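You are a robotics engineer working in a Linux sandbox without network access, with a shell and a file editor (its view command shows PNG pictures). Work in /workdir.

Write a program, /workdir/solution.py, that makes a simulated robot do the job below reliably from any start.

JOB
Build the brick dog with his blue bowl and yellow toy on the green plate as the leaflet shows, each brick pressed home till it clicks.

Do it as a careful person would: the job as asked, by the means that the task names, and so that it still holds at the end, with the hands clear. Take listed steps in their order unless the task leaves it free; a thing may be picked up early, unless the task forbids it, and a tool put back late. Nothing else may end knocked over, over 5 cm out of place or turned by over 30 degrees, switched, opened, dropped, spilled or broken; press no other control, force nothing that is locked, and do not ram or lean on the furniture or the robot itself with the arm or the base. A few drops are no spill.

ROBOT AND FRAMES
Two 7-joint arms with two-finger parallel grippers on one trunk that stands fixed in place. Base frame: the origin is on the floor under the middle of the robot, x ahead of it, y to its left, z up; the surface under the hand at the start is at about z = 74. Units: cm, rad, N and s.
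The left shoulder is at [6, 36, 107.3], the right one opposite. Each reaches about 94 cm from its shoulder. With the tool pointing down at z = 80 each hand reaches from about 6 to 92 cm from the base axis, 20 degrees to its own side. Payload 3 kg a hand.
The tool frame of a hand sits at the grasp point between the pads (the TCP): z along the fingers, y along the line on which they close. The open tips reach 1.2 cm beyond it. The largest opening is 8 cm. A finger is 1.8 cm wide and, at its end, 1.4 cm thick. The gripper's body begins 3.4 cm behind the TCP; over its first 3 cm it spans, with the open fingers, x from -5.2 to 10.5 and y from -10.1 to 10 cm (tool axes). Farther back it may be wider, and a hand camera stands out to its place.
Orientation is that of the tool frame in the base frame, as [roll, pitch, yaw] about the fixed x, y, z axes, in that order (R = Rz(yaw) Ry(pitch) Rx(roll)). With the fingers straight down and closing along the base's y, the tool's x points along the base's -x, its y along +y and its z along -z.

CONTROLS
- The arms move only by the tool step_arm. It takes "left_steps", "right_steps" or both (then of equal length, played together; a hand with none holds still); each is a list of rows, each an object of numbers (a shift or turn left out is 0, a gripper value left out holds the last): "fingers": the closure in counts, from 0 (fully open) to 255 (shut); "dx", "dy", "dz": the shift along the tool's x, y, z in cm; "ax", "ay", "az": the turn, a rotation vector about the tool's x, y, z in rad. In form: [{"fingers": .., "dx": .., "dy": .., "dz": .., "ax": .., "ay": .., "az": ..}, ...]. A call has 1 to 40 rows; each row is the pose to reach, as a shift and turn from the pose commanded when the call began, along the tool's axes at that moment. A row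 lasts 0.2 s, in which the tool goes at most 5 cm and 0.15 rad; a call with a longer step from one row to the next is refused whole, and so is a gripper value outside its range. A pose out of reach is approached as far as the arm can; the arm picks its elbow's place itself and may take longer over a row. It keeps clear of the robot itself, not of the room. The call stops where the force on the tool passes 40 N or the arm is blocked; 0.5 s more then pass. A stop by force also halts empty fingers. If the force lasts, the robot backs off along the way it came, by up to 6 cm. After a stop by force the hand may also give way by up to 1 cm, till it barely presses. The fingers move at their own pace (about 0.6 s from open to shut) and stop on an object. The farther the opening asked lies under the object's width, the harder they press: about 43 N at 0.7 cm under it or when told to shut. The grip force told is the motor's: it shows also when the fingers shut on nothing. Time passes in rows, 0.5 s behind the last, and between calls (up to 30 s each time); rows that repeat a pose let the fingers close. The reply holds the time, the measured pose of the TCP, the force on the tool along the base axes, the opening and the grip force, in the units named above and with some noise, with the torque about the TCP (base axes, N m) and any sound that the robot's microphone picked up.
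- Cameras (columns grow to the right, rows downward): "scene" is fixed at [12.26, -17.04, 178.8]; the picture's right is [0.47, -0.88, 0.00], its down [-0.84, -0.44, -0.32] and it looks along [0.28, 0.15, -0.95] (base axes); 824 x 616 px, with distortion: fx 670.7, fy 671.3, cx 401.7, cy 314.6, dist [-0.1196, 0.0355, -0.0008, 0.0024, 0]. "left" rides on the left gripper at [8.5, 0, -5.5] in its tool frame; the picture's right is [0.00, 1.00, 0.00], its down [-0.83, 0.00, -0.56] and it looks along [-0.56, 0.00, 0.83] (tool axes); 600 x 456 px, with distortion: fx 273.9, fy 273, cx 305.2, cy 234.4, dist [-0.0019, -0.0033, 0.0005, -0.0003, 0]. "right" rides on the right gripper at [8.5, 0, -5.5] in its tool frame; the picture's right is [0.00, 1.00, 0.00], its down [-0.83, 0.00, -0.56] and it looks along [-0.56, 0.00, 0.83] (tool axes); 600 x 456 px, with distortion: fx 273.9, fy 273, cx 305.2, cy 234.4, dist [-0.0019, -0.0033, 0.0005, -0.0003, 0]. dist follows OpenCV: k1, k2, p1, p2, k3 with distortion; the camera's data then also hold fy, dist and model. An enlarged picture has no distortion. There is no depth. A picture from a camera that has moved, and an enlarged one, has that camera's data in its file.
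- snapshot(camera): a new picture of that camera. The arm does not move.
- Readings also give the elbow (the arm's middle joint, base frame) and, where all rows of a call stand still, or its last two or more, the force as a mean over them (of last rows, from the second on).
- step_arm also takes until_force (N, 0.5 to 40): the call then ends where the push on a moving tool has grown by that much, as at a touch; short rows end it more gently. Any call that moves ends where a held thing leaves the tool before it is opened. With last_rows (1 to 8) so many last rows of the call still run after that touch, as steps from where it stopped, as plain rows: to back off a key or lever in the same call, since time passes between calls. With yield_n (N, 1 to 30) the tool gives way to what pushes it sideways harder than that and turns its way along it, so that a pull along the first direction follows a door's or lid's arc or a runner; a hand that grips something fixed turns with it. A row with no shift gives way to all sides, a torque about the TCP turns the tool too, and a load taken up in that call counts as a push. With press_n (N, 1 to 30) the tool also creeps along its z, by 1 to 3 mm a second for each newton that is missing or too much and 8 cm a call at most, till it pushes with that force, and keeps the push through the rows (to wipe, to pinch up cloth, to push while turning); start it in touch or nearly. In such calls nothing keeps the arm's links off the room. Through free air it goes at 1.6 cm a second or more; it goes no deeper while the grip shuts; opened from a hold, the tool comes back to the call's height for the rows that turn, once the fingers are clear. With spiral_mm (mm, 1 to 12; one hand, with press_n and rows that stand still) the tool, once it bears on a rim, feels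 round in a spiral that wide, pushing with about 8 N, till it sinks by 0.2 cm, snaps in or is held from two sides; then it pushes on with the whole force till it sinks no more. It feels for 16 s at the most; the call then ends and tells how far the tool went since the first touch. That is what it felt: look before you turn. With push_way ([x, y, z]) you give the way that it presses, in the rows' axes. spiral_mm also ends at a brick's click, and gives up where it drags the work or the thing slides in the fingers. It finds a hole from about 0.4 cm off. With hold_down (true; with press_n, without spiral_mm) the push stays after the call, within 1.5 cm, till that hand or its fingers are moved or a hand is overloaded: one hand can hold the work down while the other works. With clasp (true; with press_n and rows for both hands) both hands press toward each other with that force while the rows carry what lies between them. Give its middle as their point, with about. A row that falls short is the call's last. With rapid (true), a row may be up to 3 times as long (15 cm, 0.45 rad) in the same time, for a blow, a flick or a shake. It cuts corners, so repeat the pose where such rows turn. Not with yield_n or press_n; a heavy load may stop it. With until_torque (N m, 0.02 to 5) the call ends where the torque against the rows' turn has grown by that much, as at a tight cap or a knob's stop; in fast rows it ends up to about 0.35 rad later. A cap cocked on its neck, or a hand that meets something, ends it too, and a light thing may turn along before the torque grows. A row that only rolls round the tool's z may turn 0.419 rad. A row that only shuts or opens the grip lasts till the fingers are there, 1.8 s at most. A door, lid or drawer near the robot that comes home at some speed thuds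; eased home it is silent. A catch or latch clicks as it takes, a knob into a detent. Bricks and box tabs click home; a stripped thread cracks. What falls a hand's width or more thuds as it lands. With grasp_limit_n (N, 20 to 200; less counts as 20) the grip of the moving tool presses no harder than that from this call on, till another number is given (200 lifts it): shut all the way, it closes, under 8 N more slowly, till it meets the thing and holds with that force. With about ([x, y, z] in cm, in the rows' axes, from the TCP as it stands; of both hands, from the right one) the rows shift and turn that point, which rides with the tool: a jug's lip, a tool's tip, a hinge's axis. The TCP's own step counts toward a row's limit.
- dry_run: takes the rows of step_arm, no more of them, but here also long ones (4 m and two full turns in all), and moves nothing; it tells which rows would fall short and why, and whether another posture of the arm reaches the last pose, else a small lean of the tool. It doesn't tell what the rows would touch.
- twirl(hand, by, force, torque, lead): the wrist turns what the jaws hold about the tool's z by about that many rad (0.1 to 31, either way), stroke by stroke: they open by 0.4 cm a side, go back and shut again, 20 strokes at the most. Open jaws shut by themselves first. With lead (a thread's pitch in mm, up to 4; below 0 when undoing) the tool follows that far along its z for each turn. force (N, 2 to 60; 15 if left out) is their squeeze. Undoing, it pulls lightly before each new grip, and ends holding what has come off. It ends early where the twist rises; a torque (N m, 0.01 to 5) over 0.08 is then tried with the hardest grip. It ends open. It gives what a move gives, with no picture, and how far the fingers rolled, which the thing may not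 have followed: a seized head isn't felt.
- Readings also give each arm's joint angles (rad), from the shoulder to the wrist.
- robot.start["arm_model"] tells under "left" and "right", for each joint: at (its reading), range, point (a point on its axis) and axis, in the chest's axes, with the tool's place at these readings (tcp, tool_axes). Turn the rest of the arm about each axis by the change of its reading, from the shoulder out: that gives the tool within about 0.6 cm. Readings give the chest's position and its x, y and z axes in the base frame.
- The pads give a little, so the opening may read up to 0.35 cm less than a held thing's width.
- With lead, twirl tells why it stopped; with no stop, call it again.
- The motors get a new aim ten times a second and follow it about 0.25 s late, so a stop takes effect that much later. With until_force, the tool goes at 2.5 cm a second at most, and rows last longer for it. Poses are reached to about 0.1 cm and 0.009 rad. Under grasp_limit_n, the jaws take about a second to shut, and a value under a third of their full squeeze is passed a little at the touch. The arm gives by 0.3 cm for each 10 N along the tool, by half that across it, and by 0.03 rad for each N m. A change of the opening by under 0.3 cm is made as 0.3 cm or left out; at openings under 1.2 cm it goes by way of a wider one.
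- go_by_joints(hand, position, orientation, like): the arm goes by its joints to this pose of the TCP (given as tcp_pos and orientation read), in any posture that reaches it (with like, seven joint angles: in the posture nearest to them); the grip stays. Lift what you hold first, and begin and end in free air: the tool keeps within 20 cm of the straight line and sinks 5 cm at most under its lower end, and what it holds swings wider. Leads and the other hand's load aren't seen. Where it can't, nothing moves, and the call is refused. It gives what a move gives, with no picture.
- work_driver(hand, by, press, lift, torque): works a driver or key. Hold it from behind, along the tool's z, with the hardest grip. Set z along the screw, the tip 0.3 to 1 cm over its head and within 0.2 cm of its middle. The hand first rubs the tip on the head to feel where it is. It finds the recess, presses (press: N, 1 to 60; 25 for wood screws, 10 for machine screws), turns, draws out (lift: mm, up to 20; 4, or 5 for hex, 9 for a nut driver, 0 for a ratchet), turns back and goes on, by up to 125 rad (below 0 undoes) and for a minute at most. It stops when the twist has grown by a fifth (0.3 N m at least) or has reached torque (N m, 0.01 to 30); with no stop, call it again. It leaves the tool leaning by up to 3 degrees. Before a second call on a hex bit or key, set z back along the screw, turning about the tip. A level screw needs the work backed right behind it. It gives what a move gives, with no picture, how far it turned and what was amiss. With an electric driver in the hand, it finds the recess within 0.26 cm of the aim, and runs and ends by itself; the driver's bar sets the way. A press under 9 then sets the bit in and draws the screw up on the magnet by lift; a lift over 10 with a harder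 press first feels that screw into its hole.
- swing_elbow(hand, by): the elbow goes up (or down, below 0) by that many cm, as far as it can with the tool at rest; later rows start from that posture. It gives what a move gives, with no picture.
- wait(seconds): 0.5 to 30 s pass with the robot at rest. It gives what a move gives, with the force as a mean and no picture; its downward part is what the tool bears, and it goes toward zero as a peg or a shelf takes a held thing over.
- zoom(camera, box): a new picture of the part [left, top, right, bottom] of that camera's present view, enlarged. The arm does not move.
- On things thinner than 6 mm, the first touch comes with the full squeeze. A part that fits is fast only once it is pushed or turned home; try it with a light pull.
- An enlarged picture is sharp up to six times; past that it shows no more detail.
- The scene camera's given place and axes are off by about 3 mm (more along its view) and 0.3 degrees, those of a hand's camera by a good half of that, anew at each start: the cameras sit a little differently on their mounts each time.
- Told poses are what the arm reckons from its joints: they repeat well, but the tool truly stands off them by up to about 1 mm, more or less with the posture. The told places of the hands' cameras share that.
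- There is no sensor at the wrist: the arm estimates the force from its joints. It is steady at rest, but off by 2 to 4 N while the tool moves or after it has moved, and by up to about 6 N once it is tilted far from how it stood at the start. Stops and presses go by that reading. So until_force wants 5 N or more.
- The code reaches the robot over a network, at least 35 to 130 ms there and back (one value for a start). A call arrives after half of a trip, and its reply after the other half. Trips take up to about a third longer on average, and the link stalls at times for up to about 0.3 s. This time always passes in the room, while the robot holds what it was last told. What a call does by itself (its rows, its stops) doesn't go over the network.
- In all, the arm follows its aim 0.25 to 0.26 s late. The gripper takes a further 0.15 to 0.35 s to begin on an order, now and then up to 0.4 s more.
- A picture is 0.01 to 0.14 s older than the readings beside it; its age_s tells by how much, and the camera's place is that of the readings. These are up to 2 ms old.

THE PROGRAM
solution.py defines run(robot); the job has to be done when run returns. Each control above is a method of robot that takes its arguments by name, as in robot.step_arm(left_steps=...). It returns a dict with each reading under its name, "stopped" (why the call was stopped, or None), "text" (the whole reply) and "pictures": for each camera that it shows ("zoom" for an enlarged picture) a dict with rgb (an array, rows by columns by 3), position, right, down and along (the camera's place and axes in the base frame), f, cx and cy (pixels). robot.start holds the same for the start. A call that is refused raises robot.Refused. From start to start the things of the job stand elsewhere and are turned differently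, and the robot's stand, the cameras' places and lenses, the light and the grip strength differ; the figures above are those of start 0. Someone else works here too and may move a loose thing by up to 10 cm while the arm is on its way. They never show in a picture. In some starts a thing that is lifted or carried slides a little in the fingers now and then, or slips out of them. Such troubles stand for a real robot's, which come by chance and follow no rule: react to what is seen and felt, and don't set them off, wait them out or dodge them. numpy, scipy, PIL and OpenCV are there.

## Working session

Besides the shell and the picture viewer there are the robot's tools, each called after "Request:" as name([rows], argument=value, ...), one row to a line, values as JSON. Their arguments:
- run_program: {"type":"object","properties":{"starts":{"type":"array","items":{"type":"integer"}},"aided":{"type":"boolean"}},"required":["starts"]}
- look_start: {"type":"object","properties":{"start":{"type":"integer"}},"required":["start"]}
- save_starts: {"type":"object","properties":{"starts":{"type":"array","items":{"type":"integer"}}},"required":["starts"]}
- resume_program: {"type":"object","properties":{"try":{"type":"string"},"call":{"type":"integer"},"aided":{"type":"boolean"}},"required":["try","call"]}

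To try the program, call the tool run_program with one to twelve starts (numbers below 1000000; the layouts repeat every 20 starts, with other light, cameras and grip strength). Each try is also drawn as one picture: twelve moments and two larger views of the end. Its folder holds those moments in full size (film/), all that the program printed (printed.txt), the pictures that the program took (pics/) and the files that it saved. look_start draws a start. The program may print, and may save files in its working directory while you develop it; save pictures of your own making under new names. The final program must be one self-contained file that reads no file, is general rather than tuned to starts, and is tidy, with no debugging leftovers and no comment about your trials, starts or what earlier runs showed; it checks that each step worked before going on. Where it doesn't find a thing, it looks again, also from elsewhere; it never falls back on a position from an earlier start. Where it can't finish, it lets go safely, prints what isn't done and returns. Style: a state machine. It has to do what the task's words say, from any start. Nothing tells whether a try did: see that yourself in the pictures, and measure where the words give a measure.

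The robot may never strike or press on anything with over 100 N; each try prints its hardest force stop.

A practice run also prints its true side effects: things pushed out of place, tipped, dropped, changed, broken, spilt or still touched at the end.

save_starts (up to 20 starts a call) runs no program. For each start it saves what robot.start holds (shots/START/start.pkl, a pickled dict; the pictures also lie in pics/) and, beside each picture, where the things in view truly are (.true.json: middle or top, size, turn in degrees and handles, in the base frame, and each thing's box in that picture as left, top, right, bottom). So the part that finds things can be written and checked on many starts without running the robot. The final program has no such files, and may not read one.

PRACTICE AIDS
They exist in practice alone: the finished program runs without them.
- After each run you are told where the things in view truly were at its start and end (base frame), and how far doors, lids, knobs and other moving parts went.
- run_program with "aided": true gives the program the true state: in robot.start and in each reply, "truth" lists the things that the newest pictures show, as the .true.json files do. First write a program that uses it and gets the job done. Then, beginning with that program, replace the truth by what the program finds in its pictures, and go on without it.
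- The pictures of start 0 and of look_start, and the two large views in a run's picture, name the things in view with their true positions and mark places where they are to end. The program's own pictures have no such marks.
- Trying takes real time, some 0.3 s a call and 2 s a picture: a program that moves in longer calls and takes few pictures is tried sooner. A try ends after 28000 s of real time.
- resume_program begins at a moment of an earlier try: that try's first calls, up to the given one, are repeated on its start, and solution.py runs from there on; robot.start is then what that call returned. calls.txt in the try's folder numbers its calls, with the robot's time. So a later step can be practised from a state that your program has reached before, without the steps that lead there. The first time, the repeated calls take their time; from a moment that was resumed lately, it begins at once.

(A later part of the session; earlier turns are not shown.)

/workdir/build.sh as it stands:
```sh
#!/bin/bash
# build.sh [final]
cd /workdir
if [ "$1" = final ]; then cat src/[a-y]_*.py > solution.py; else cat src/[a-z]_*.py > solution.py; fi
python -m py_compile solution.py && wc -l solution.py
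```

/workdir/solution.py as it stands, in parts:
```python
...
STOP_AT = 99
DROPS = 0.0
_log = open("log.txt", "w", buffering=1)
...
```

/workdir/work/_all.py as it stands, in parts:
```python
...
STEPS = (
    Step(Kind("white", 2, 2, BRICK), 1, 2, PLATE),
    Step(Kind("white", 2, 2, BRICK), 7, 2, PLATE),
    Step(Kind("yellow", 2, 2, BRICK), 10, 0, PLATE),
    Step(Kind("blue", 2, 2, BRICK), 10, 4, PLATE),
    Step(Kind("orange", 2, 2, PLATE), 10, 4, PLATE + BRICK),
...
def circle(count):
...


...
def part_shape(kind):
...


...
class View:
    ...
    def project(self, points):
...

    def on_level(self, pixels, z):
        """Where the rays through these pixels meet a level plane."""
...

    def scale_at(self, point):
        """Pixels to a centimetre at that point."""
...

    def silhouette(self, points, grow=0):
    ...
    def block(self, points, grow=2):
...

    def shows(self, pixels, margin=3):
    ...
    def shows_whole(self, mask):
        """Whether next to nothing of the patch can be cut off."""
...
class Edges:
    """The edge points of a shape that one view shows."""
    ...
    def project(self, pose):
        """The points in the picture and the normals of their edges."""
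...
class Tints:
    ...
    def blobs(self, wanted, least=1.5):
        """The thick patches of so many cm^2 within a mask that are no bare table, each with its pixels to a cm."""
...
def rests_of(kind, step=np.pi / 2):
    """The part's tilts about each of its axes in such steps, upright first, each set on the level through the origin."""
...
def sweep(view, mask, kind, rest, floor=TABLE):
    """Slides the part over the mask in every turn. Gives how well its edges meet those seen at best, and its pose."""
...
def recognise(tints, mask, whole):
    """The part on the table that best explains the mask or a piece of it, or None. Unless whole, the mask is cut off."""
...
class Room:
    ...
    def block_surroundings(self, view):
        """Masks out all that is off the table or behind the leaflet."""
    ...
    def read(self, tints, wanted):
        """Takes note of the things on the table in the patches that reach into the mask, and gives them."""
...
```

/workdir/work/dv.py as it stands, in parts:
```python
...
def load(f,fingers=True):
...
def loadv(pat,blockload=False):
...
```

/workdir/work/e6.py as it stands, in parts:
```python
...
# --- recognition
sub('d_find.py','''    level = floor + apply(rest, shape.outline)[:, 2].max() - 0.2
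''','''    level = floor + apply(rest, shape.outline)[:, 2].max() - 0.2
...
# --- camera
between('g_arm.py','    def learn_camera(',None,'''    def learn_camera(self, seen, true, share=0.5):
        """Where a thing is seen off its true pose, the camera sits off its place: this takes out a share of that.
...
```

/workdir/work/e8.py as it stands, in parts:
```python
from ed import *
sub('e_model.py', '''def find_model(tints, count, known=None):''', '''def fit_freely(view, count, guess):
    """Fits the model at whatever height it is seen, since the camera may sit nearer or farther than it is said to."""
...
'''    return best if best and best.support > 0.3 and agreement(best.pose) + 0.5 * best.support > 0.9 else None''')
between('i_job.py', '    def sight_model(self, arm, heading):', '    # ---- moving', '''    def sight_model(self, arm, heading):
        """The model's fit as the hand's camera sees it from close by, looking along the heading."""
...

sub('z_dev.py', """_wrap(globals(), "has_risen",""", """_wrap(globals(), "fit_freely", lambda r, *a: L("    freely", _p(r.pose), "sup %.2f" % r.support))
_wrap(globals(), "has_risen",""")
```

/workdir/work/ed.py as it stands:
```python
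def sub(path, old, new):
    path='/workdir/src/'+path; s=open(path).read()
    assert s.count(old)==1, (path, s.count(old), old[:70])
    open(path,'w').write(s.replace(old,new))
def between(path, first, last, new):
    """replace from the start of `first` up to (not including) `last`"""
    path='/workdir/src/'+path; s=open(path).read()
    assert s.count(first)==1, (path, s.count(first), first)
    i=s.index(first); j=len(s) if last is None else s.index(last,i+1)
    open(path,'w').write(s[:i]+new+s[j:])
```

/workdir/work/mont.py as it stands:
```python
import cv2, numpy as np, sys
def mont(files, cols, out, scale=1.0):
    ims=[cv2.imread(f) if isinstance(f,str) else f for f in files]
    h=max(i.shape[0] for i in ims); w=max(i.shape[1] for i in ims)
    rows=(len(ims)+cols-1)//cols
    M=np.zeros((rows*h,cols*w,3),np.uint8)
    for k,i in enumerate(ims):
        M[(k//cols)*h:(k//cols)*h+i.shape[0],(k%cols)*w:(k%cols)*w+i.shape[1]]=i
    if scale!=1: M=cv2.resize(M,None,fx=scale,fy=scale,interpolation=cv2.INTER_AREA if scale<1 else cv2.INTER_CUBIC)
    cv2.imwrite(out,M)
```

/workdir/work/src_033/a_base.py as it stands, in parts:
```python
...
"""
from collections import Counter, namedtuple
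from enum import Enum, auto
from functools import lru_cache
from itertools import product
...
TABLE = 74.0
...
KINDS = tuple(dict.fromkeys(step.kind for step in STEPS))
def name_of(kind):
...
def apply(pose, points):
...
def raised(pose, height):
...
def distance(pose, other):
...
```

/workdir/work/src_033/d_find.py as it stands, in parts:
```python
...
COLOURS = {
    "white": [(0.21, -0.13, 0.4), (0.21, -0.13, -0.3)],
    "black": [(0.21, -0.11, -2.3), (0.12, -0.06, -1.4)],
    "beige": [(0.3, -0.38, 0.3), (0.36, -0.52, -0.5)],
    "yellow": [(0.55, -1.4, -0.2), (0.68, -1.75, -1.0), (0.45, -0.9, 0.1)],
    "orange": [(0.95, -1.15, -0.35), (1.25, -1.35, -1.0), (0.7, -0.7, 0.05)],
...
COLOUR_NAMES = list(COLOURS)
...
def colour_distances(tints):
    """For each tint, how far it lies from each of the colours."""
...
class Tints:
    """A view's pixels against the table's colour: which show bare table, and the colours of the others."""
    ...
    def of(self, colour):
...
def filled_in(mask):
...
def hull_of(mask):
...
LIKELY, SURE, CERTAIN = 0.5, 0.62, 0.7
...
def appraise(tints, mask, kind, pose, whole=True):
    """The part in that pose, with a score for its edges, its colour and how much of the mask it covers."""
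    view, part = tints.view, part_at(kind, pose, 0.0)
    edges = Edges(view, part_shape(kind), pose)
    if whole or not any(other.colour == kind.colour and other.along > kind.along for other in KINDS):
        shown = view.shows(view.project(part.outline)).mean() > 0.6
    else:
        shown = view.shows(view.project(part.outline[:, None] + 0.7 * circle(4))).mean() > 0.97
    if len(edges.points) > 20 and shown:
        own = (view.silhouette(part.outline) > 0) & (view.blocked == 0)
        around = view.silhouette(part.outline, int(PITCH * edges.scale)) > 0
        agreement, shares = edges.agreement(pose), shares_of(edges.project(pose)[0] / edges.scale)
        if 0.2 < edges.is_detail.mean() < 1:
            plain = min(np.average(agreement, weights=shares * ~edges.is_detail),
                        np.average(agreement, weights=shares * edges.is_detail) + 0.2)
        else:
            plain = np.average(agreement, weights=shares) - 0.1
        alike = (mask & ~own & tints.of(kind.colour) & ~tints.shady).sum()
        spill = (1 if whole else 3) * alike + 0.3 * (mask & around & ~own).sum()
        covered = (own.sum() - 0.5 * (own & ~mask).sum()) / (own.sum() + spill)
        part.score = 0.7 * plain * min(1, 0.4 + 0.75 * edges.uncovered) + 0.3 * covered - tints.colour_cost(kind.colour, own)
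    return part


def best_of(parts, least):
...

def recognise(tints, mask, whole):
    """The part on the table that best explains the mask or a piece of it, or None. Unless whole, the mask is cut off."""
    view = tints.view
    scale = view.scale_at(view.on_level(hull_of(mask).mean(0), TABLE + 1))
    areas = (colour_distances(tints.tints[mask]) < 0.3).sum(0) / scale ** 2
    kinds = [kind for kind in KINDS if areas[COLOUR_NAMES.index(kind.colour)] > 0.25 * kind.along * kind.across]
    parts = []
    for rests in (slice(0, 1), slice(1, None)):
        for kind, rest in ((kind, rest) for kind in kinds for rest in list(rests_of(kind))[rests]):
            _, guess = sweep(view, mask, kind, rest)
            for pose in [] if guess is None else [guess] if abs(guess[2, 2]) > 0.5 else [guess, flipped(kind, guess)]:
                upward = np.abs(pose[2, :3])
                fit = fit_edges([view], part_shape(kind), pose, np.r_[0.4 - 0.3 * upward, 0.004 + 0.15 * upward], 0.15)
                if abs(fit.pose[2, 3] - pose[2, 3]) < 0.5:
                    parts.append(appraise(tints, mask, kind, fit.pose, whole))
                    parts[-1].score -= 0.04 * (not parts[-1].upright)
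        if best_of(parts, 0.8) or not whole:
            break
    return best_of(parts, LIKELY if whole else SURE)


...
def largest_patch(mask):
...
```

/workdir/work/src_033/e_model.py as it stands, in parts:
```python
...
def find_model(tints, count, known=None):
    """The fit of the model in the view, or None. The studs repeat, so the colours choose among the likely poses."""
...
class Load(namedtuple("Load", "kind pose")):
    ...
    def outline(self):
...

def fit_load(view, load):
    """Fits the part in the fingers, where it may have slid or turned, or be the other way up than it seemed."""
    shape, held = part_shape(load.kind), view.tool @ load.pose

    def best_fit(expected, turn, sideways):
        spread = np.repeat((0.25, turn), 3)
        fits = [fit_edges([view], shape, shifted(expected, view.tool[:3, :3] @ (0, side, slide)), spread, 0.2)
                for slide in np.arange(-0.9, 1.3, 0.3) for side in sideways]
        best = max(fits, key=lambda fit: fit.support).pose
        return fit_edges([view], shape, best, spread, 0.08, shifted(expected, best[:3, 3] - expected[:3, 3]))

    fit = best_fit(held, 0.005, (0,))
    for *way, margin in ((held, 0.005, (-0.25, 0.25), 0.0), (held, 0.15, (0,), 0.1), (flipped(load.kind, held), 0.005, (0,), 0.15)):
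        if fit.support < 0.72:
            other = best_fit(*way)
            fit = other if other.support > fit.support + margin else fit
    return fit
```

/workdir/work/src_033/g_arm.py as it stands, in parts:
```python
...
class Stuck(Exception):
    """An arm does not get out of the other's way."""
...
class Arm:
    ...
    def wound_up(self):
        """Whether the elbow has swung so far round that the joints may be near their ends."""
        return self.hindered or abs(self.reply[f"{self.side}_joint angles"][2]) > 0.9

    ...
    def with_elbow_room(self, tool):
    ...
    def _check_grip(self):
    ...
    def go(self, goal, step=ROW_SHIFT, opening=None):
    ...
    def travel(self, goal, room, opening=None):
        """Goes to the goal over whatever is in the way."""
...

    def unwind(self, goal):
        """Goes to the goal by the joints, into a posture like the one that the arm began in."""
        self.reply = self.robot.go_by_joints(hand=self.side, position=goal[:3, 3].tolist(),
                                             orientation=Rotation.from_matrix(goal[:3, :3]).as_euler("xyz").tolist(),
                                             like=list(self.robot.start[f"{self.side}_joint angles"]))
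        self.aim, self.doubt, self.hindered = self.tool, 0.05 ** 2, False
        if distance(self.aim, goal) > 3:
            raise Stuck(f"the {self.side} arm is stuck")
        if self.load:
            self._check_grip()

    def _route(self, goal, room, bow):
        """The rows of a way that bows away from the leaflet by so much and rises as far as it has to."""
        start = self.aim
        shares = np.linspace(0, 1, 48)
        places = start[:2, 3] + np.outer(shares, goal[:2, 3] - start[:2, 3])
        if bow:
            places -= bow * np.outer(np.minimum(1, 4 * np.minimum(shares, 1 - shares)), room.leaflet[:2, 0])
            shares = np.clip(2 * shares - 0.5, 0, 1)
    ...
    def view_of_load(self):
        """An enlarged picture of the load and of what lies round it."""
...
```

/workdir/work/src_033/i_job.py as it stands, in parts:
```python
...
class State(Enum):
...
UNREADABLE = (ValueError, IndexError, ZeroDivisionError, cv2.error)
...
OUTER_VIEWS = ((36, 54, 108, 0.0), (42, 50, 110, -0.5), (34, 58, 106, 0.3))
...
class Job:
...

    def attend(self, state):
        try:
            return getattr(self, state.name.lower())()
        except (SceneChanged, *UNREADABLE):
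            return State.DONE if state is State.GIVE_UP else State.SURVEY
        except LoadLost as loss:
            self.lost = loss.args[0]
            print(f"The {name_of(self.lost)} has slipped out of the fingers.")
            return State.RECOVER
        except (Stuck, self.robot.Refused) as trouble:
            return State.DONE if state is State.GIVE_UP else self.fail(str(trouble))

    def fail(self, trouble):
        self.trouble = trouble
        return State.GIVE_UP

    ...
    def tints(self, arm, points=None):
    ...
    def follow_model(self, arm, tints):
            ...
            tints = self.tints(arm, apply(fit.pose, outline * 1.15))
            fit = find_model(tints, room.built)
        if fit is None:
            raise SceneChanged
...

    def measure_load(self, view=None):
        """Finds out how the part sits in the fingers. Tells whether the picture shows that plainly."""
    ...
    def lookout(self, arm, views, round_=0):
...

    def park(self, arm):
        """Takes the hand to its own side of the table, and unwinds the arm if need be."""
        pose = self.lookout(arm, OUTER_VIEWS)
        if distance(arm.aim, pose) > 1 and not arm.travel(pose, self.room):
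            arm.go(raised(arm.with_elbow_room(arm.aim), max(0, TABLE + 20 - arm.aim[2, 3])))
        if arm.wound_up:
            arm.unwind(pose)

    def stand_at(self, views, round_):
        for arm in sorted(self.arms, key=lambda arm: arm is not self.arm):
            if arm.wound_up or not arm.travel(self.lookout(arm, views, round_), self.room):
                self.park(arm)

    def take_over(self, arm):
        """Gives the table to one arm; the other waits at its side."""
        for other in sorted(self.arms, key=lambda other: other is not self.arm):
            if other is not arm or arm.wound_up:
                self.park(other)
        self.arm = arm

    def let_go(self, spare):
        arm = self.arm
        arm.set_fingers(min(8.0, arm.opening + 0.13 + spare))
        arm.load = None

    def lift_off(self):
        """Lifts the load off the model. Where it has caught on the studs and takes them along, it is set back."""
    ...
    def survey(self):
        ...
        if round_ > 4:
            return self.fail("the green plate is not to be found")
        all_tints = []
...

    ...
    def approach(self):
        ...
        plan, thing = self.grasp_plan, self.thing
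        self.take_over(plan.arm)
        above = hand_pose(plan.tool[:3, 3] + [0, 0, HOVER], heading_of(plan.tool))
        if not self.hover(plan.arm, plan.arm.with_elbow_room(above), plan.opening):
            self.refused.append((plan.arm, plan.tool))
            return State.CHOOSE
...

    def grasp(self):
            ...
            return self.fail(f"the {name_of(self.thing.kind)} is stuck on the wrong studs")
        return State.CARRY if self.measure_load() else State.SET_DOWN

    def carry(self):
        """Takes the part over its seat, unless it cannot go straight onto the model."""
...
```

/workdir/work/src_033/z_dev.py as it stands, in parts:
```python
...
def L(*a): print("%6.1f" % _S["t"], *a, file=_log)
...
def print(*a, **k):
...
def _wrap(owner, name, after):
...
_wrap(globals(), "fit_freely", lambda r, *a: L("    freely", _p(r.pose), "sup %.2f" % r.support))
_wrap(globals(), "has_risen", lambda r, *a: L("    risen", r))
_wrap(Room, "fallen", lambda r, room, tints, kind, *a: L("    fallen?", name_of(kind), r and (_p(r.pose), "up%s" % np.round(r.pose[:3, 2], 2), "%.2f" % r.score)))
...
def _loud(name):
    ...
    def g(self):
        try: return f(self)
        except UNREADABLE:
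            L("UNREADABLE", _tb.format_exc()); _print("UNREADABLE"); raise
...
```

```bash
cd /workdir/work && cat > e9.py <<'E'
from ed import *
sub('a_base.py', 'from collections import Counter, namedtuple\n', 'from collections import Counter, namedtuple\nfrom contextlib import suppress\n')
sub('g_arm.py', '''        return self.hindered or abs(self.reply[f"{self.side}_joint angles"][2]) > 0.9''',
'''        return self.hindered or not self.load and abs(self.reply[f"{self.side}_joint angles"][2]) > 0.9''')
sub('g_arm.py', '''        """Whether the elbow has swung so far round that the joints may be near their ends."""''',
'''        """Whether it has met the end of a joint, or its hand is empty and the elbow has swung far round."""''')
between('g_arm.py', '    def unwind(self, goal):', '    def _route(', '''    def unwind(self, goal):
        """Goes to the goal by the joints, into a posture like the one that the arm began in, if there is a way."""
        with suppress(self.robot.Refused):
            self.reply = self.robot.go_by_joints(hand=self.side, position=goal[:3, 3].tolist(),
                                                 orientation=Rotation.from_matrix(goal[:3, :3]).as_euler("xyz").tolist(),
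                                                 like=list(self.robot.start[f"{self.side}_joint angles"]))
        self.aim, self.doubt, self.hindered = self.tool, 0.05 ** 2, False
        if self.load:
            self._check_grip()

''')
between('i_job.py', '    def park(self, arm):', '    def let_go(', '''    def park(self, arm):
        """Takes the hand to its own side of the table, and unwinds the arm if need be. Tells whether it got there."""
        pose, wound_up = self.lookout(arm, OUTER_VIEWS), arm.wound_up
        if distance(arm.aim, pose) > 1 and not arm.travel(pose, self.room):
            arm.go(raised(arm.with_elbow_room(arm.aim), max(0, TABLE + 20 - arm.aim[2, 3])))
        if wound_up or arm.wound_up:
            arm.unwind(pose)
        return distance(arm.aim, pose) < 3

    def stand_at(self, views, round_):
        for arm in sorted(self.arms, key=lambda arm: arm is not self.arm):
            if arm.wound_up:
                self.park(arm)
            if not arm.travel(self.lookout(arm, views, round_), self.room) and not self.park(arm):
                raise Stuck(f"the {arm.side} arm is stuck")

    def take_over(self, arm):
        """Gives the table to one arm; the other waits at its side."""
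        for other in sorted(self.arms, key=lambda other: other is not self.arm):
            if other is not arm and not self.park(other):
                raise Stuck(f"the {other.side} arm is stuck")
        self.arm = arm
        if arm and arm.hindered:
            self.park(arm)

''')
sub('i_job.py', '''        self.take_over(plan.arm)
        above =''', '''        self.take_over(plan.arm)
        if plan.arm.wound_up and distance(plan.arm.aim, plan.tool) > 12:
            self.park(plan.arm)
        above =''')
between('i_job.py', '    def attend(self, state):', '    def fail(', '''    def attend(self, state):
        try:
            return getattr(self, state.name.lower())()
        except (SceneChanged, self.robot.Refused, *UNREADABLE):
            return State.DONE if state is State.GIVE_UP else State.SURVEY
        except LoadLost as loss:
            self.lost = loss.args[0]
            print(f"The {name_of(self.lost)} has slipped out of the fingers.")
            return State.DONE if state is State.GIVE_UP else State.RECOVER
        except Stuck as trouble:
            return State.DONE if state is State.GIVE_UP else self.fail(str(trouble))

''')
sub('i_job.py', 'return self.fail("the green plate is not to be found")', 'return self.fail("looking over the table again has not helped")')
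sub('i_job.py', '''            fit = find_model(tints, room.built)
        if fit is None:''', '''            fit = find_model(tints, room.built, fit.pose) or fit
        if fit is None:''')
between('d_find.py', '''    edges = Edges(view, part_shape(kind), pose)
    if whole''', '''        around = view.silhouette''', '''    edges = Edges(view, part_shape(kind), pose)
    own = (view.silhouette(part.outline) > 0) & (view.blocked == 0)
    colours = [colour for colour in COLOURS if colour == kind.colour or tints.of(colour)[own].sum() > 0.3 * own.sum()]
    if whole or not any(other.colour in colours and other.along > kind.along for other in KINDS):
        shown = view.shows(view.project(part.outline)).mean() > 0.6
    else:
        shown = view.shows(view.project(part.outline[:, None] + 0.7 * circle(4))).mean() > 0.97
    if len(edges.points) > 20 and shown:
''')
sub('e_model.py', '''def fit_load(view, load):''', '''def kind_seen(tints, load):
    """The load's kind or, where the view plainly shows that, the kind of the same shape in another colour."""
    view, twins = tints.view, [kind for kind in KINDS if kind[1:] == load.kind[1:]]
    own = cv2.erode(view.silhouette(apply(view.tool, load.outline)), np.ones((21, 21), np.uint8)) > view.blocked
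    misses = colour_distances(tints.tints[own])[:, [COLOUR_NAMES.index(kind.colour) for kind in twins]]
    votes = np.bincount(misses.argmin(1), minlength=len(twins))
    return twins[votes.argmax()] if votes.max() > max(200, 0.65 * votes.sum()) else load.kind


def fit_load(view, load):''')
sub('i_job.py', '''        return State.CARRY if self.measure_load() else State.SET_DOWN

    def carry(''', '''        view = arm.view_of_load()
        if not self.measure_load(view):
            return State.SET_DOWN
        arm.load = arm.load._replace(kind=kind_seen(Tints(view, arm.table_tint), arm.load))
        return State.CARRY

    def carry(''')
sub('z_dev.py', '''_wrap(globals(), "has_risen",''', '''_wrap(globals(), "kind_seen", lambda r, t, l: r != l.kind and L("    RECOLOURED", name_of(l.kind), name_of(r)))
_wrap(globals(), "has_risen",''')
sub('z_dev.py', '''        except UNREADABLE:''', '''        except (self.robot.Refused, *UNREADABLE):''')
E
python e9.py; grep -n "def view_of_load" -A5 ../src/g_arm.py; grep -n "def measure_load" -A4 ../src/i_job.py
```

```text
219:    def view_of_load(self):
220-        """An enlarged picture of the load and of what lies round it."""
221-        part = apply(self.tool, self.load.outline)
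222-        return self.view(np.concatenate([part + shift for shift in 1.5 * circle(4)]))
223-
224-    def _box_round(self, points):
133:    def measure_load(self, view=None):
134-        """Finds out how the part sits in the fingers. Tells whether the picture shows that plainly."""
135-        arm = self.arm
136-        view = view or arm.view(apply(arm.tool, np.r_[arm.load.outline, arm.load.outline + [0, 0, 0.8]]))
137-        fit = fit_load(view, arm.load)
```

```bash
cd /workdir/work && cat > e10.py <<'E'
from ed import *
sub('g_arm.py', '''    def view_of_load(self):''', '''    def close_up(self):
        """An enlarged picture of the load alone, wherever it has slid."""
        return self.view(apply(self.tool, np.r_[self.load.outline, self.load.outline + [0, 0, 0.8]]))

    def view_of_load(self):''')
sub('i_job.py', 'view = view or arm.view(apply(arm.tool, np.r_[arm.load.outline, arm.load.outline + [0, 0, 0.8]]))', 'view = view or arm.close_up()')
sub('i_job.py', '''        view = arm.view_of_load()
        if not self.measure_load(view):
            return State.SET_DOWN''', '''        view = arm.close_up()
        if not self.measure_load(view):
            return State.SET_DOWN''')
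E
python e10.py; cat t15.py | head -50; cat > t40.py <<'E'
from dv import *
for pat in ('033_start47/v045','033_start47/v048','033_start47/v116'):
    v=loadv(pat); R=v.room; R.block_surroundings(v); t=Tints(v,v.d['tint'])
    R.things=[]
    print(pat,[(name_of(p.kind) if p.kind else 'lump',round(p.score,2)) for p in R.read(t,t.filled)])
v=loadv('033_start43/v180'); R=v.room; v.block(apply(v.tool,v.load.outline),5); R.block_surroundings(v); t=Tints(v,v.d['tint'])
f=find_model(t,R.built,R.model); print(f and (f.pose[:3,3],f.support))
v=loadv('033_start47/v180'); print(kind_seen(Tints(v,v.d['tint']),v.load), kind_seen(Tints(v,v.d['tint']),v.load._replace(kind=STEPS[0].kind)))
E
python t40.py
```

```text
from dv import *
from truth import things
import sys
def tk(t):
    n=t['name']; s=sorted(t['size'][:2]); return (n.split()[0],round(s[0]/1.6),round(s[1]/1.6),t['size'][2]>1.5)
def kk(k): return (k.colour,min(k.along,k.across),max(k.along,k.across),k.height>1)
bad=[];n=0;sc_=[]
runs=sys.argv[1:] or ['010_start1','010_start7','010_start12']
for run in runs:
  T=[t for t in things(int(run.split('start')[1])%20) if t['size'][2]<3 and t['size'][0]<15]
  for f in sorted(glob.glob(f'/workdir/runs/{run}/v*.pkl')):
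    if not any(s in f for s in ('APPROACH','SEARCH','SURVEY_z')): continue
    if int(f.split('/')[-1][1:4])>235: continue
    v=loadv(run+'/'+f.split('/')[-1][:4],True); R=v.room
    if R.model is None: continue
    R.block_surroundings(v); t=Tints(v,v.d['tint']); R.things=[]
    if '_z' not in f: continue
    for th in R.read(t,np.ones(t.filled.shape,bool)):
        m=v.silhouette(th.outline)>0
        if th.kind is None and not v.shows_whole(m): continue
        near=[q for q in T if np.hypot(*(np.array(q['centre'][:2])-th.centre[:2]))<1.2]; n+=1
        if th.kind: sc_.append(th.score)
        if th.kind is None or not th.upright or near and tk(near[0])!=kk(th.kind):
            print(v.name,th.kind and name_of(th.kind),'%.2f'%th.score,th.upright,th.centre[:2].round(0),near and near[0]['name'],'sc %.0f'%v.scale_at(th.centre))
            x,y=v.project(th.centre).astype(int); r=int(4*v.scale_at(th.centre))
            im=cv2.getRectSubPix(draw(v,[]),(2*r,2*r),(int(x),int(y))); im=cv2.resize(im,(200,200)); cv2.putText(im,v.name[5:15],(2,12),0,.45,(0,255,255)); bad.append(im)
print(n,len(bad),np.percentile(sc_,[0,5,50]))
if bad: mont(bad,8,'m0.png',1)
033_start47/v045 [('brown 2x2 brick', np.float64(0.65)), ('lump', 0.0), ('white 2x2 brick', np.float64(0.93))]
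033_start47/v048 [('beige 2x3 brick', np.float64(0.73)), ('lump', 0.0)]
033_start47/v116 [('white 2x2 brick', np.float64(0.51)), ('black 1x2 brick', np.float64(0.75))]
(array([ 46.6  , -11.261,  73.984]), 0.8030935267425251)
Kind(colour='brown', along=2, across=2, height=1.92) Kind(colour='brown', along=2, across=2, height=1.92)
```

```bash
cd /workdir/work && cat > t41.py <<'E'
from dv import *
for pat in ('033_start47/v045','033_start47/v048'):
    v=loadv(pat); R=v.room; R.block_surroundings(v); t=Tints(v,v.d['tint'])
    for patch,s in t.blobs(t.filled):
        lab=np.bincount(t.labels[patch&t.filled],minlength=9)/patch.sum()
        m=patch&(t.of('brown')|t.of('beige'))
        print(pat,v.shows_whole(patch),{c:round(x,2) for c,x in zip(COLOUR_NAMES,lab) if x>.04},m.any() and np.percentile(t.tints[m],[15,50,85],axis=0).round(2).tolist(),t.table_tint, (t.bare).mean())
# tints of held brown and beige over all runs
import collections
D=collections.defaultdict(list)
for f in sorted(glob.glob('/workdir/runs/03[03]_start*/v*_APPROACH_z.pkl')):
    v=loadv(f.split('/')[-2]+'/'+f.split('/')[-1][:4]); 
    if v.room.built not in (6,12): continue
    k=STEPS[v.room.built].kind
    th=[x for x in v.room.things if x.kind==k]
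    if not th: continue
    own=cv2.erode(v.silhouette(th[0].outline),np.ones((15,15),np.uint8))>v.blocked
    if own.sum()<3000: continue
    t=Tints(v,v.d['tint']); D[k.colour].append((*np.median(t.tints[own],0),t.of(k.colour)[own].mean()))
for c in D: print(c,len(D[c]),np.percentile(D[c],[0,10,50,90,100],axis=0).round(2).T.tolist())
E
python t41.py
```

```text
033_start47/v045 False {'white': np.float64(0.52), 'black': np.float64(0.06), 'brown': np.float64(0.39)} [[0.45, -0.52, -1.66], [0.57, -0.39, -0.86], [0.7, -0.26, -0.47]] [-0.189  0.076  4.794] 0.766383370125092
033_start47/v048 True {'brown': np.float64(0.92)} [[0.53, -0.62, -1.37], [0.58, -0.48, -0.87], [0.7, -0.39, -0.68]] [-0.166  0.07   4.978] 0.7614716703458425
brown 24 [[0.31, 0.65, 0.79, 0.83, 0.85], [-0.84, -0.81, -0.74, -0.48, -0.16], [-1.12, -1.02, -0.89, -0.75, -0.42], [0.32, 0.74, 0.82, 0.91, 0.95]]
beige 21 [[0.21, 0.23, 0.35, 0.39, 0.4], [-0.56, -0.55, -0.5, -0.3, -0.27], [-0.21, -0.14, 0.21, 0.38, 0.47], [0.46, 0.58, 0.88, 0.95, 1.0]]
```

```bash
cd /workdir/work && cat > t42.py <<'E'
from dv import *
import dv
v=loadv('033_start47/v048'); R=v.room; R.block_surroundings(v); t=Tints(v,v.d['tint'])
old=dv.appraise; items=[]
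def ap(tints,mask,kind,pose,whole=True):
    p=old(tints,mask,kind,pose,whole)
    if p.upright: print(name_of(kind),pose[:3,3],round(p.score,2),whole)
    return p
dv.appraise=ap
for patch,s in t.blobs(t.filled):
    print(patch.sum()/s/s)
    for k in (STEPS[6].kind,STEPS[12].kind):
        m,g=sweep(v,patch,k,next(rests_of(k))); print(name_of(k),m,g is not None and g[:3,3])
    recognise(t,patch,v.shows_whole(patch))
E
python t42.py
```

```text
25.044515456976384
brown 2x4 brick 0.6478244066238403 [ 49.095 -34.352  74.   ]
beige 2x3 brick 0.6127415299415588 [ 48.332 -34.546  74.   ]
white 2x2 brick [ 47.558 -34.736  73.999] 0.39 True
orange 2x2 plate [ 47.071 -33.285  74.009] 0.31 True
brown 2x4 brick [ 49.104 -34.327  74.002] 0.94 True
brown 2x2 brick [ 47.558 -34.736  73.999] 0.68 True
brown 1x2 brick [ 50.855 -34.695  74.006] 0.48 True
beige 2x3 brick [ 48.331 -34.53   73.999] 0.73 True
white 1x2 plate [ 46.293 -33.479  74.002] 0.03 True
black 1x2 plate [ 46.293 -33.479  74.002] 0.07 True
black 1x2 brick [ 50.855 -34.695  74.006] 0.16 True
```

```bash
cd /workdir/work && cat > e11.py <<'E'
from ed import *
sub('d_find.py', "alike = (mask & ~own & tints.of(kind.colour) & ~tints.shady).sum()", "alike = sum((mask & ~own & tints.of(colour) & ~tints.shady).sum() for colour in colours)")
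E
python e11.py; python t40.py | head -3; (timeout 550 python t15.py 033_start47 033_start43 2>&1 | tail -22)
```

```text
033_start47/v045 [('brown 2x2 brick', np.float64(0.65)), ('lump', 0.0), ('white 2x2 brick', np.float64(0.93))]
033_start47/v048 [('beige 2x3 brick', np.float64(0.64)), ('lump', 0.0)]
033_start47/v116 [('white 2x2 brick', np.float64(0.51)), ('black 1x2 brick', np.float64(0.75))]
start47 v048_1_APPROACH_z beige 2x3 brick 0.64 True [ 48. -35.] brown two-by-four brick sc 46
51 1 [0.58  0.681 0.928]
```

```bash
cd /workdir/work && python - <<'E'
from ed import *
sub('d_find.py', "return best_of(parts, LIKELY if whole else SURE)", "return best_of(parts, LIKELY if whole else CERTAIN)")
E
python t40.py | head -2; cd .. && ./build.sh && sed -i 's/^DROPS = 0.0/DROPS = 0.3/' solution.py && grep -n "^DROPS\|^STOP_AT" solution.py && rm -rf work/src_034 && cp -r src work/src_034; df -h /workdir | tail -1; du -sh runs
```

```text
033_start47/v045 [('lump', 0.0)]
033_start47/v048 [('lump', 0.0)]
2376 solution.py
2275:STOP_AT = 99
2276:DROPS = 0.3
/dev/vda        252G   11G   71G  14% /
9.2G	runs
```

```bash
cd /workdir/work && python - <<'E'
from ed import *
between('d_find.py', 'def recognise(tints, mask, whole):', '            for pose in [] if guess is None', '''def candidates(tints, mask):
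    """The kinds whose colours the mask shows, each with the mask and, if much smaller, with its piece in that colour."""
    scale = tints.view.scale_at(tints.view.on_level(hull_of(mask).mean(0), TABLE + 1))
    alike = np.zeros((*mask.shape, len(COLOURS)), bool)
    alike[mask] = colour_distances(tints.tints[mask]) < 0.3
    for kind in KINDS:
        own, studs = alike[..., COLOUR_NAMES.index(kind.colour)], kind.along * kind.across
        if own.sum() > 0.25 * studs * scale ** 2:
            yield kind, mask
            piece = filled_in(largest_patch(own))
            if 2 * studs * scale ** 2 < piece.sum() < 0.7 * mask.sum():
                yield kind, piece


def recognise(tints, mask, whole):
    """The part on the table that best explains the mask or a piece of it, or None. Unless whole, the mask is cut off."""
    view, parts, regions = tints.view, [], list(candidates(tints, mask))
    for rests in (slice(0, 1), slice(1, None)):
        for kind, region, rest in ((kind, region, rest) for kind, region in regions for rest in list(rests_of(kind))[rests]):
            _, guess = sweep(view, region, kind, rest)
''')
E
python t40.py | head -3; (timeout 550 python t15.py 033_start57 033_start40 2>&1 | tail -12)
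```

```text
033_start47/v045 [('white 2x2 brick', np.float64(0.8)), ('lump', 0.0)]
033_start47/v048 [('lump', 0.0)]
033_start47/v116 [('white 2x2 brick', np.float64(0.51)), ('black 1x2 brick', np.float64(0.75))]
39 0 [0.774 0.813 0.931]
```

```bash
cd /workdir && ./build.sh && sed -i 's/^DROPS = 0.0/DROPS = 0.3/' solution.py && rm -rf work/src_034 && cp -r src work/src_034
```

```text
2386 solution.py
```

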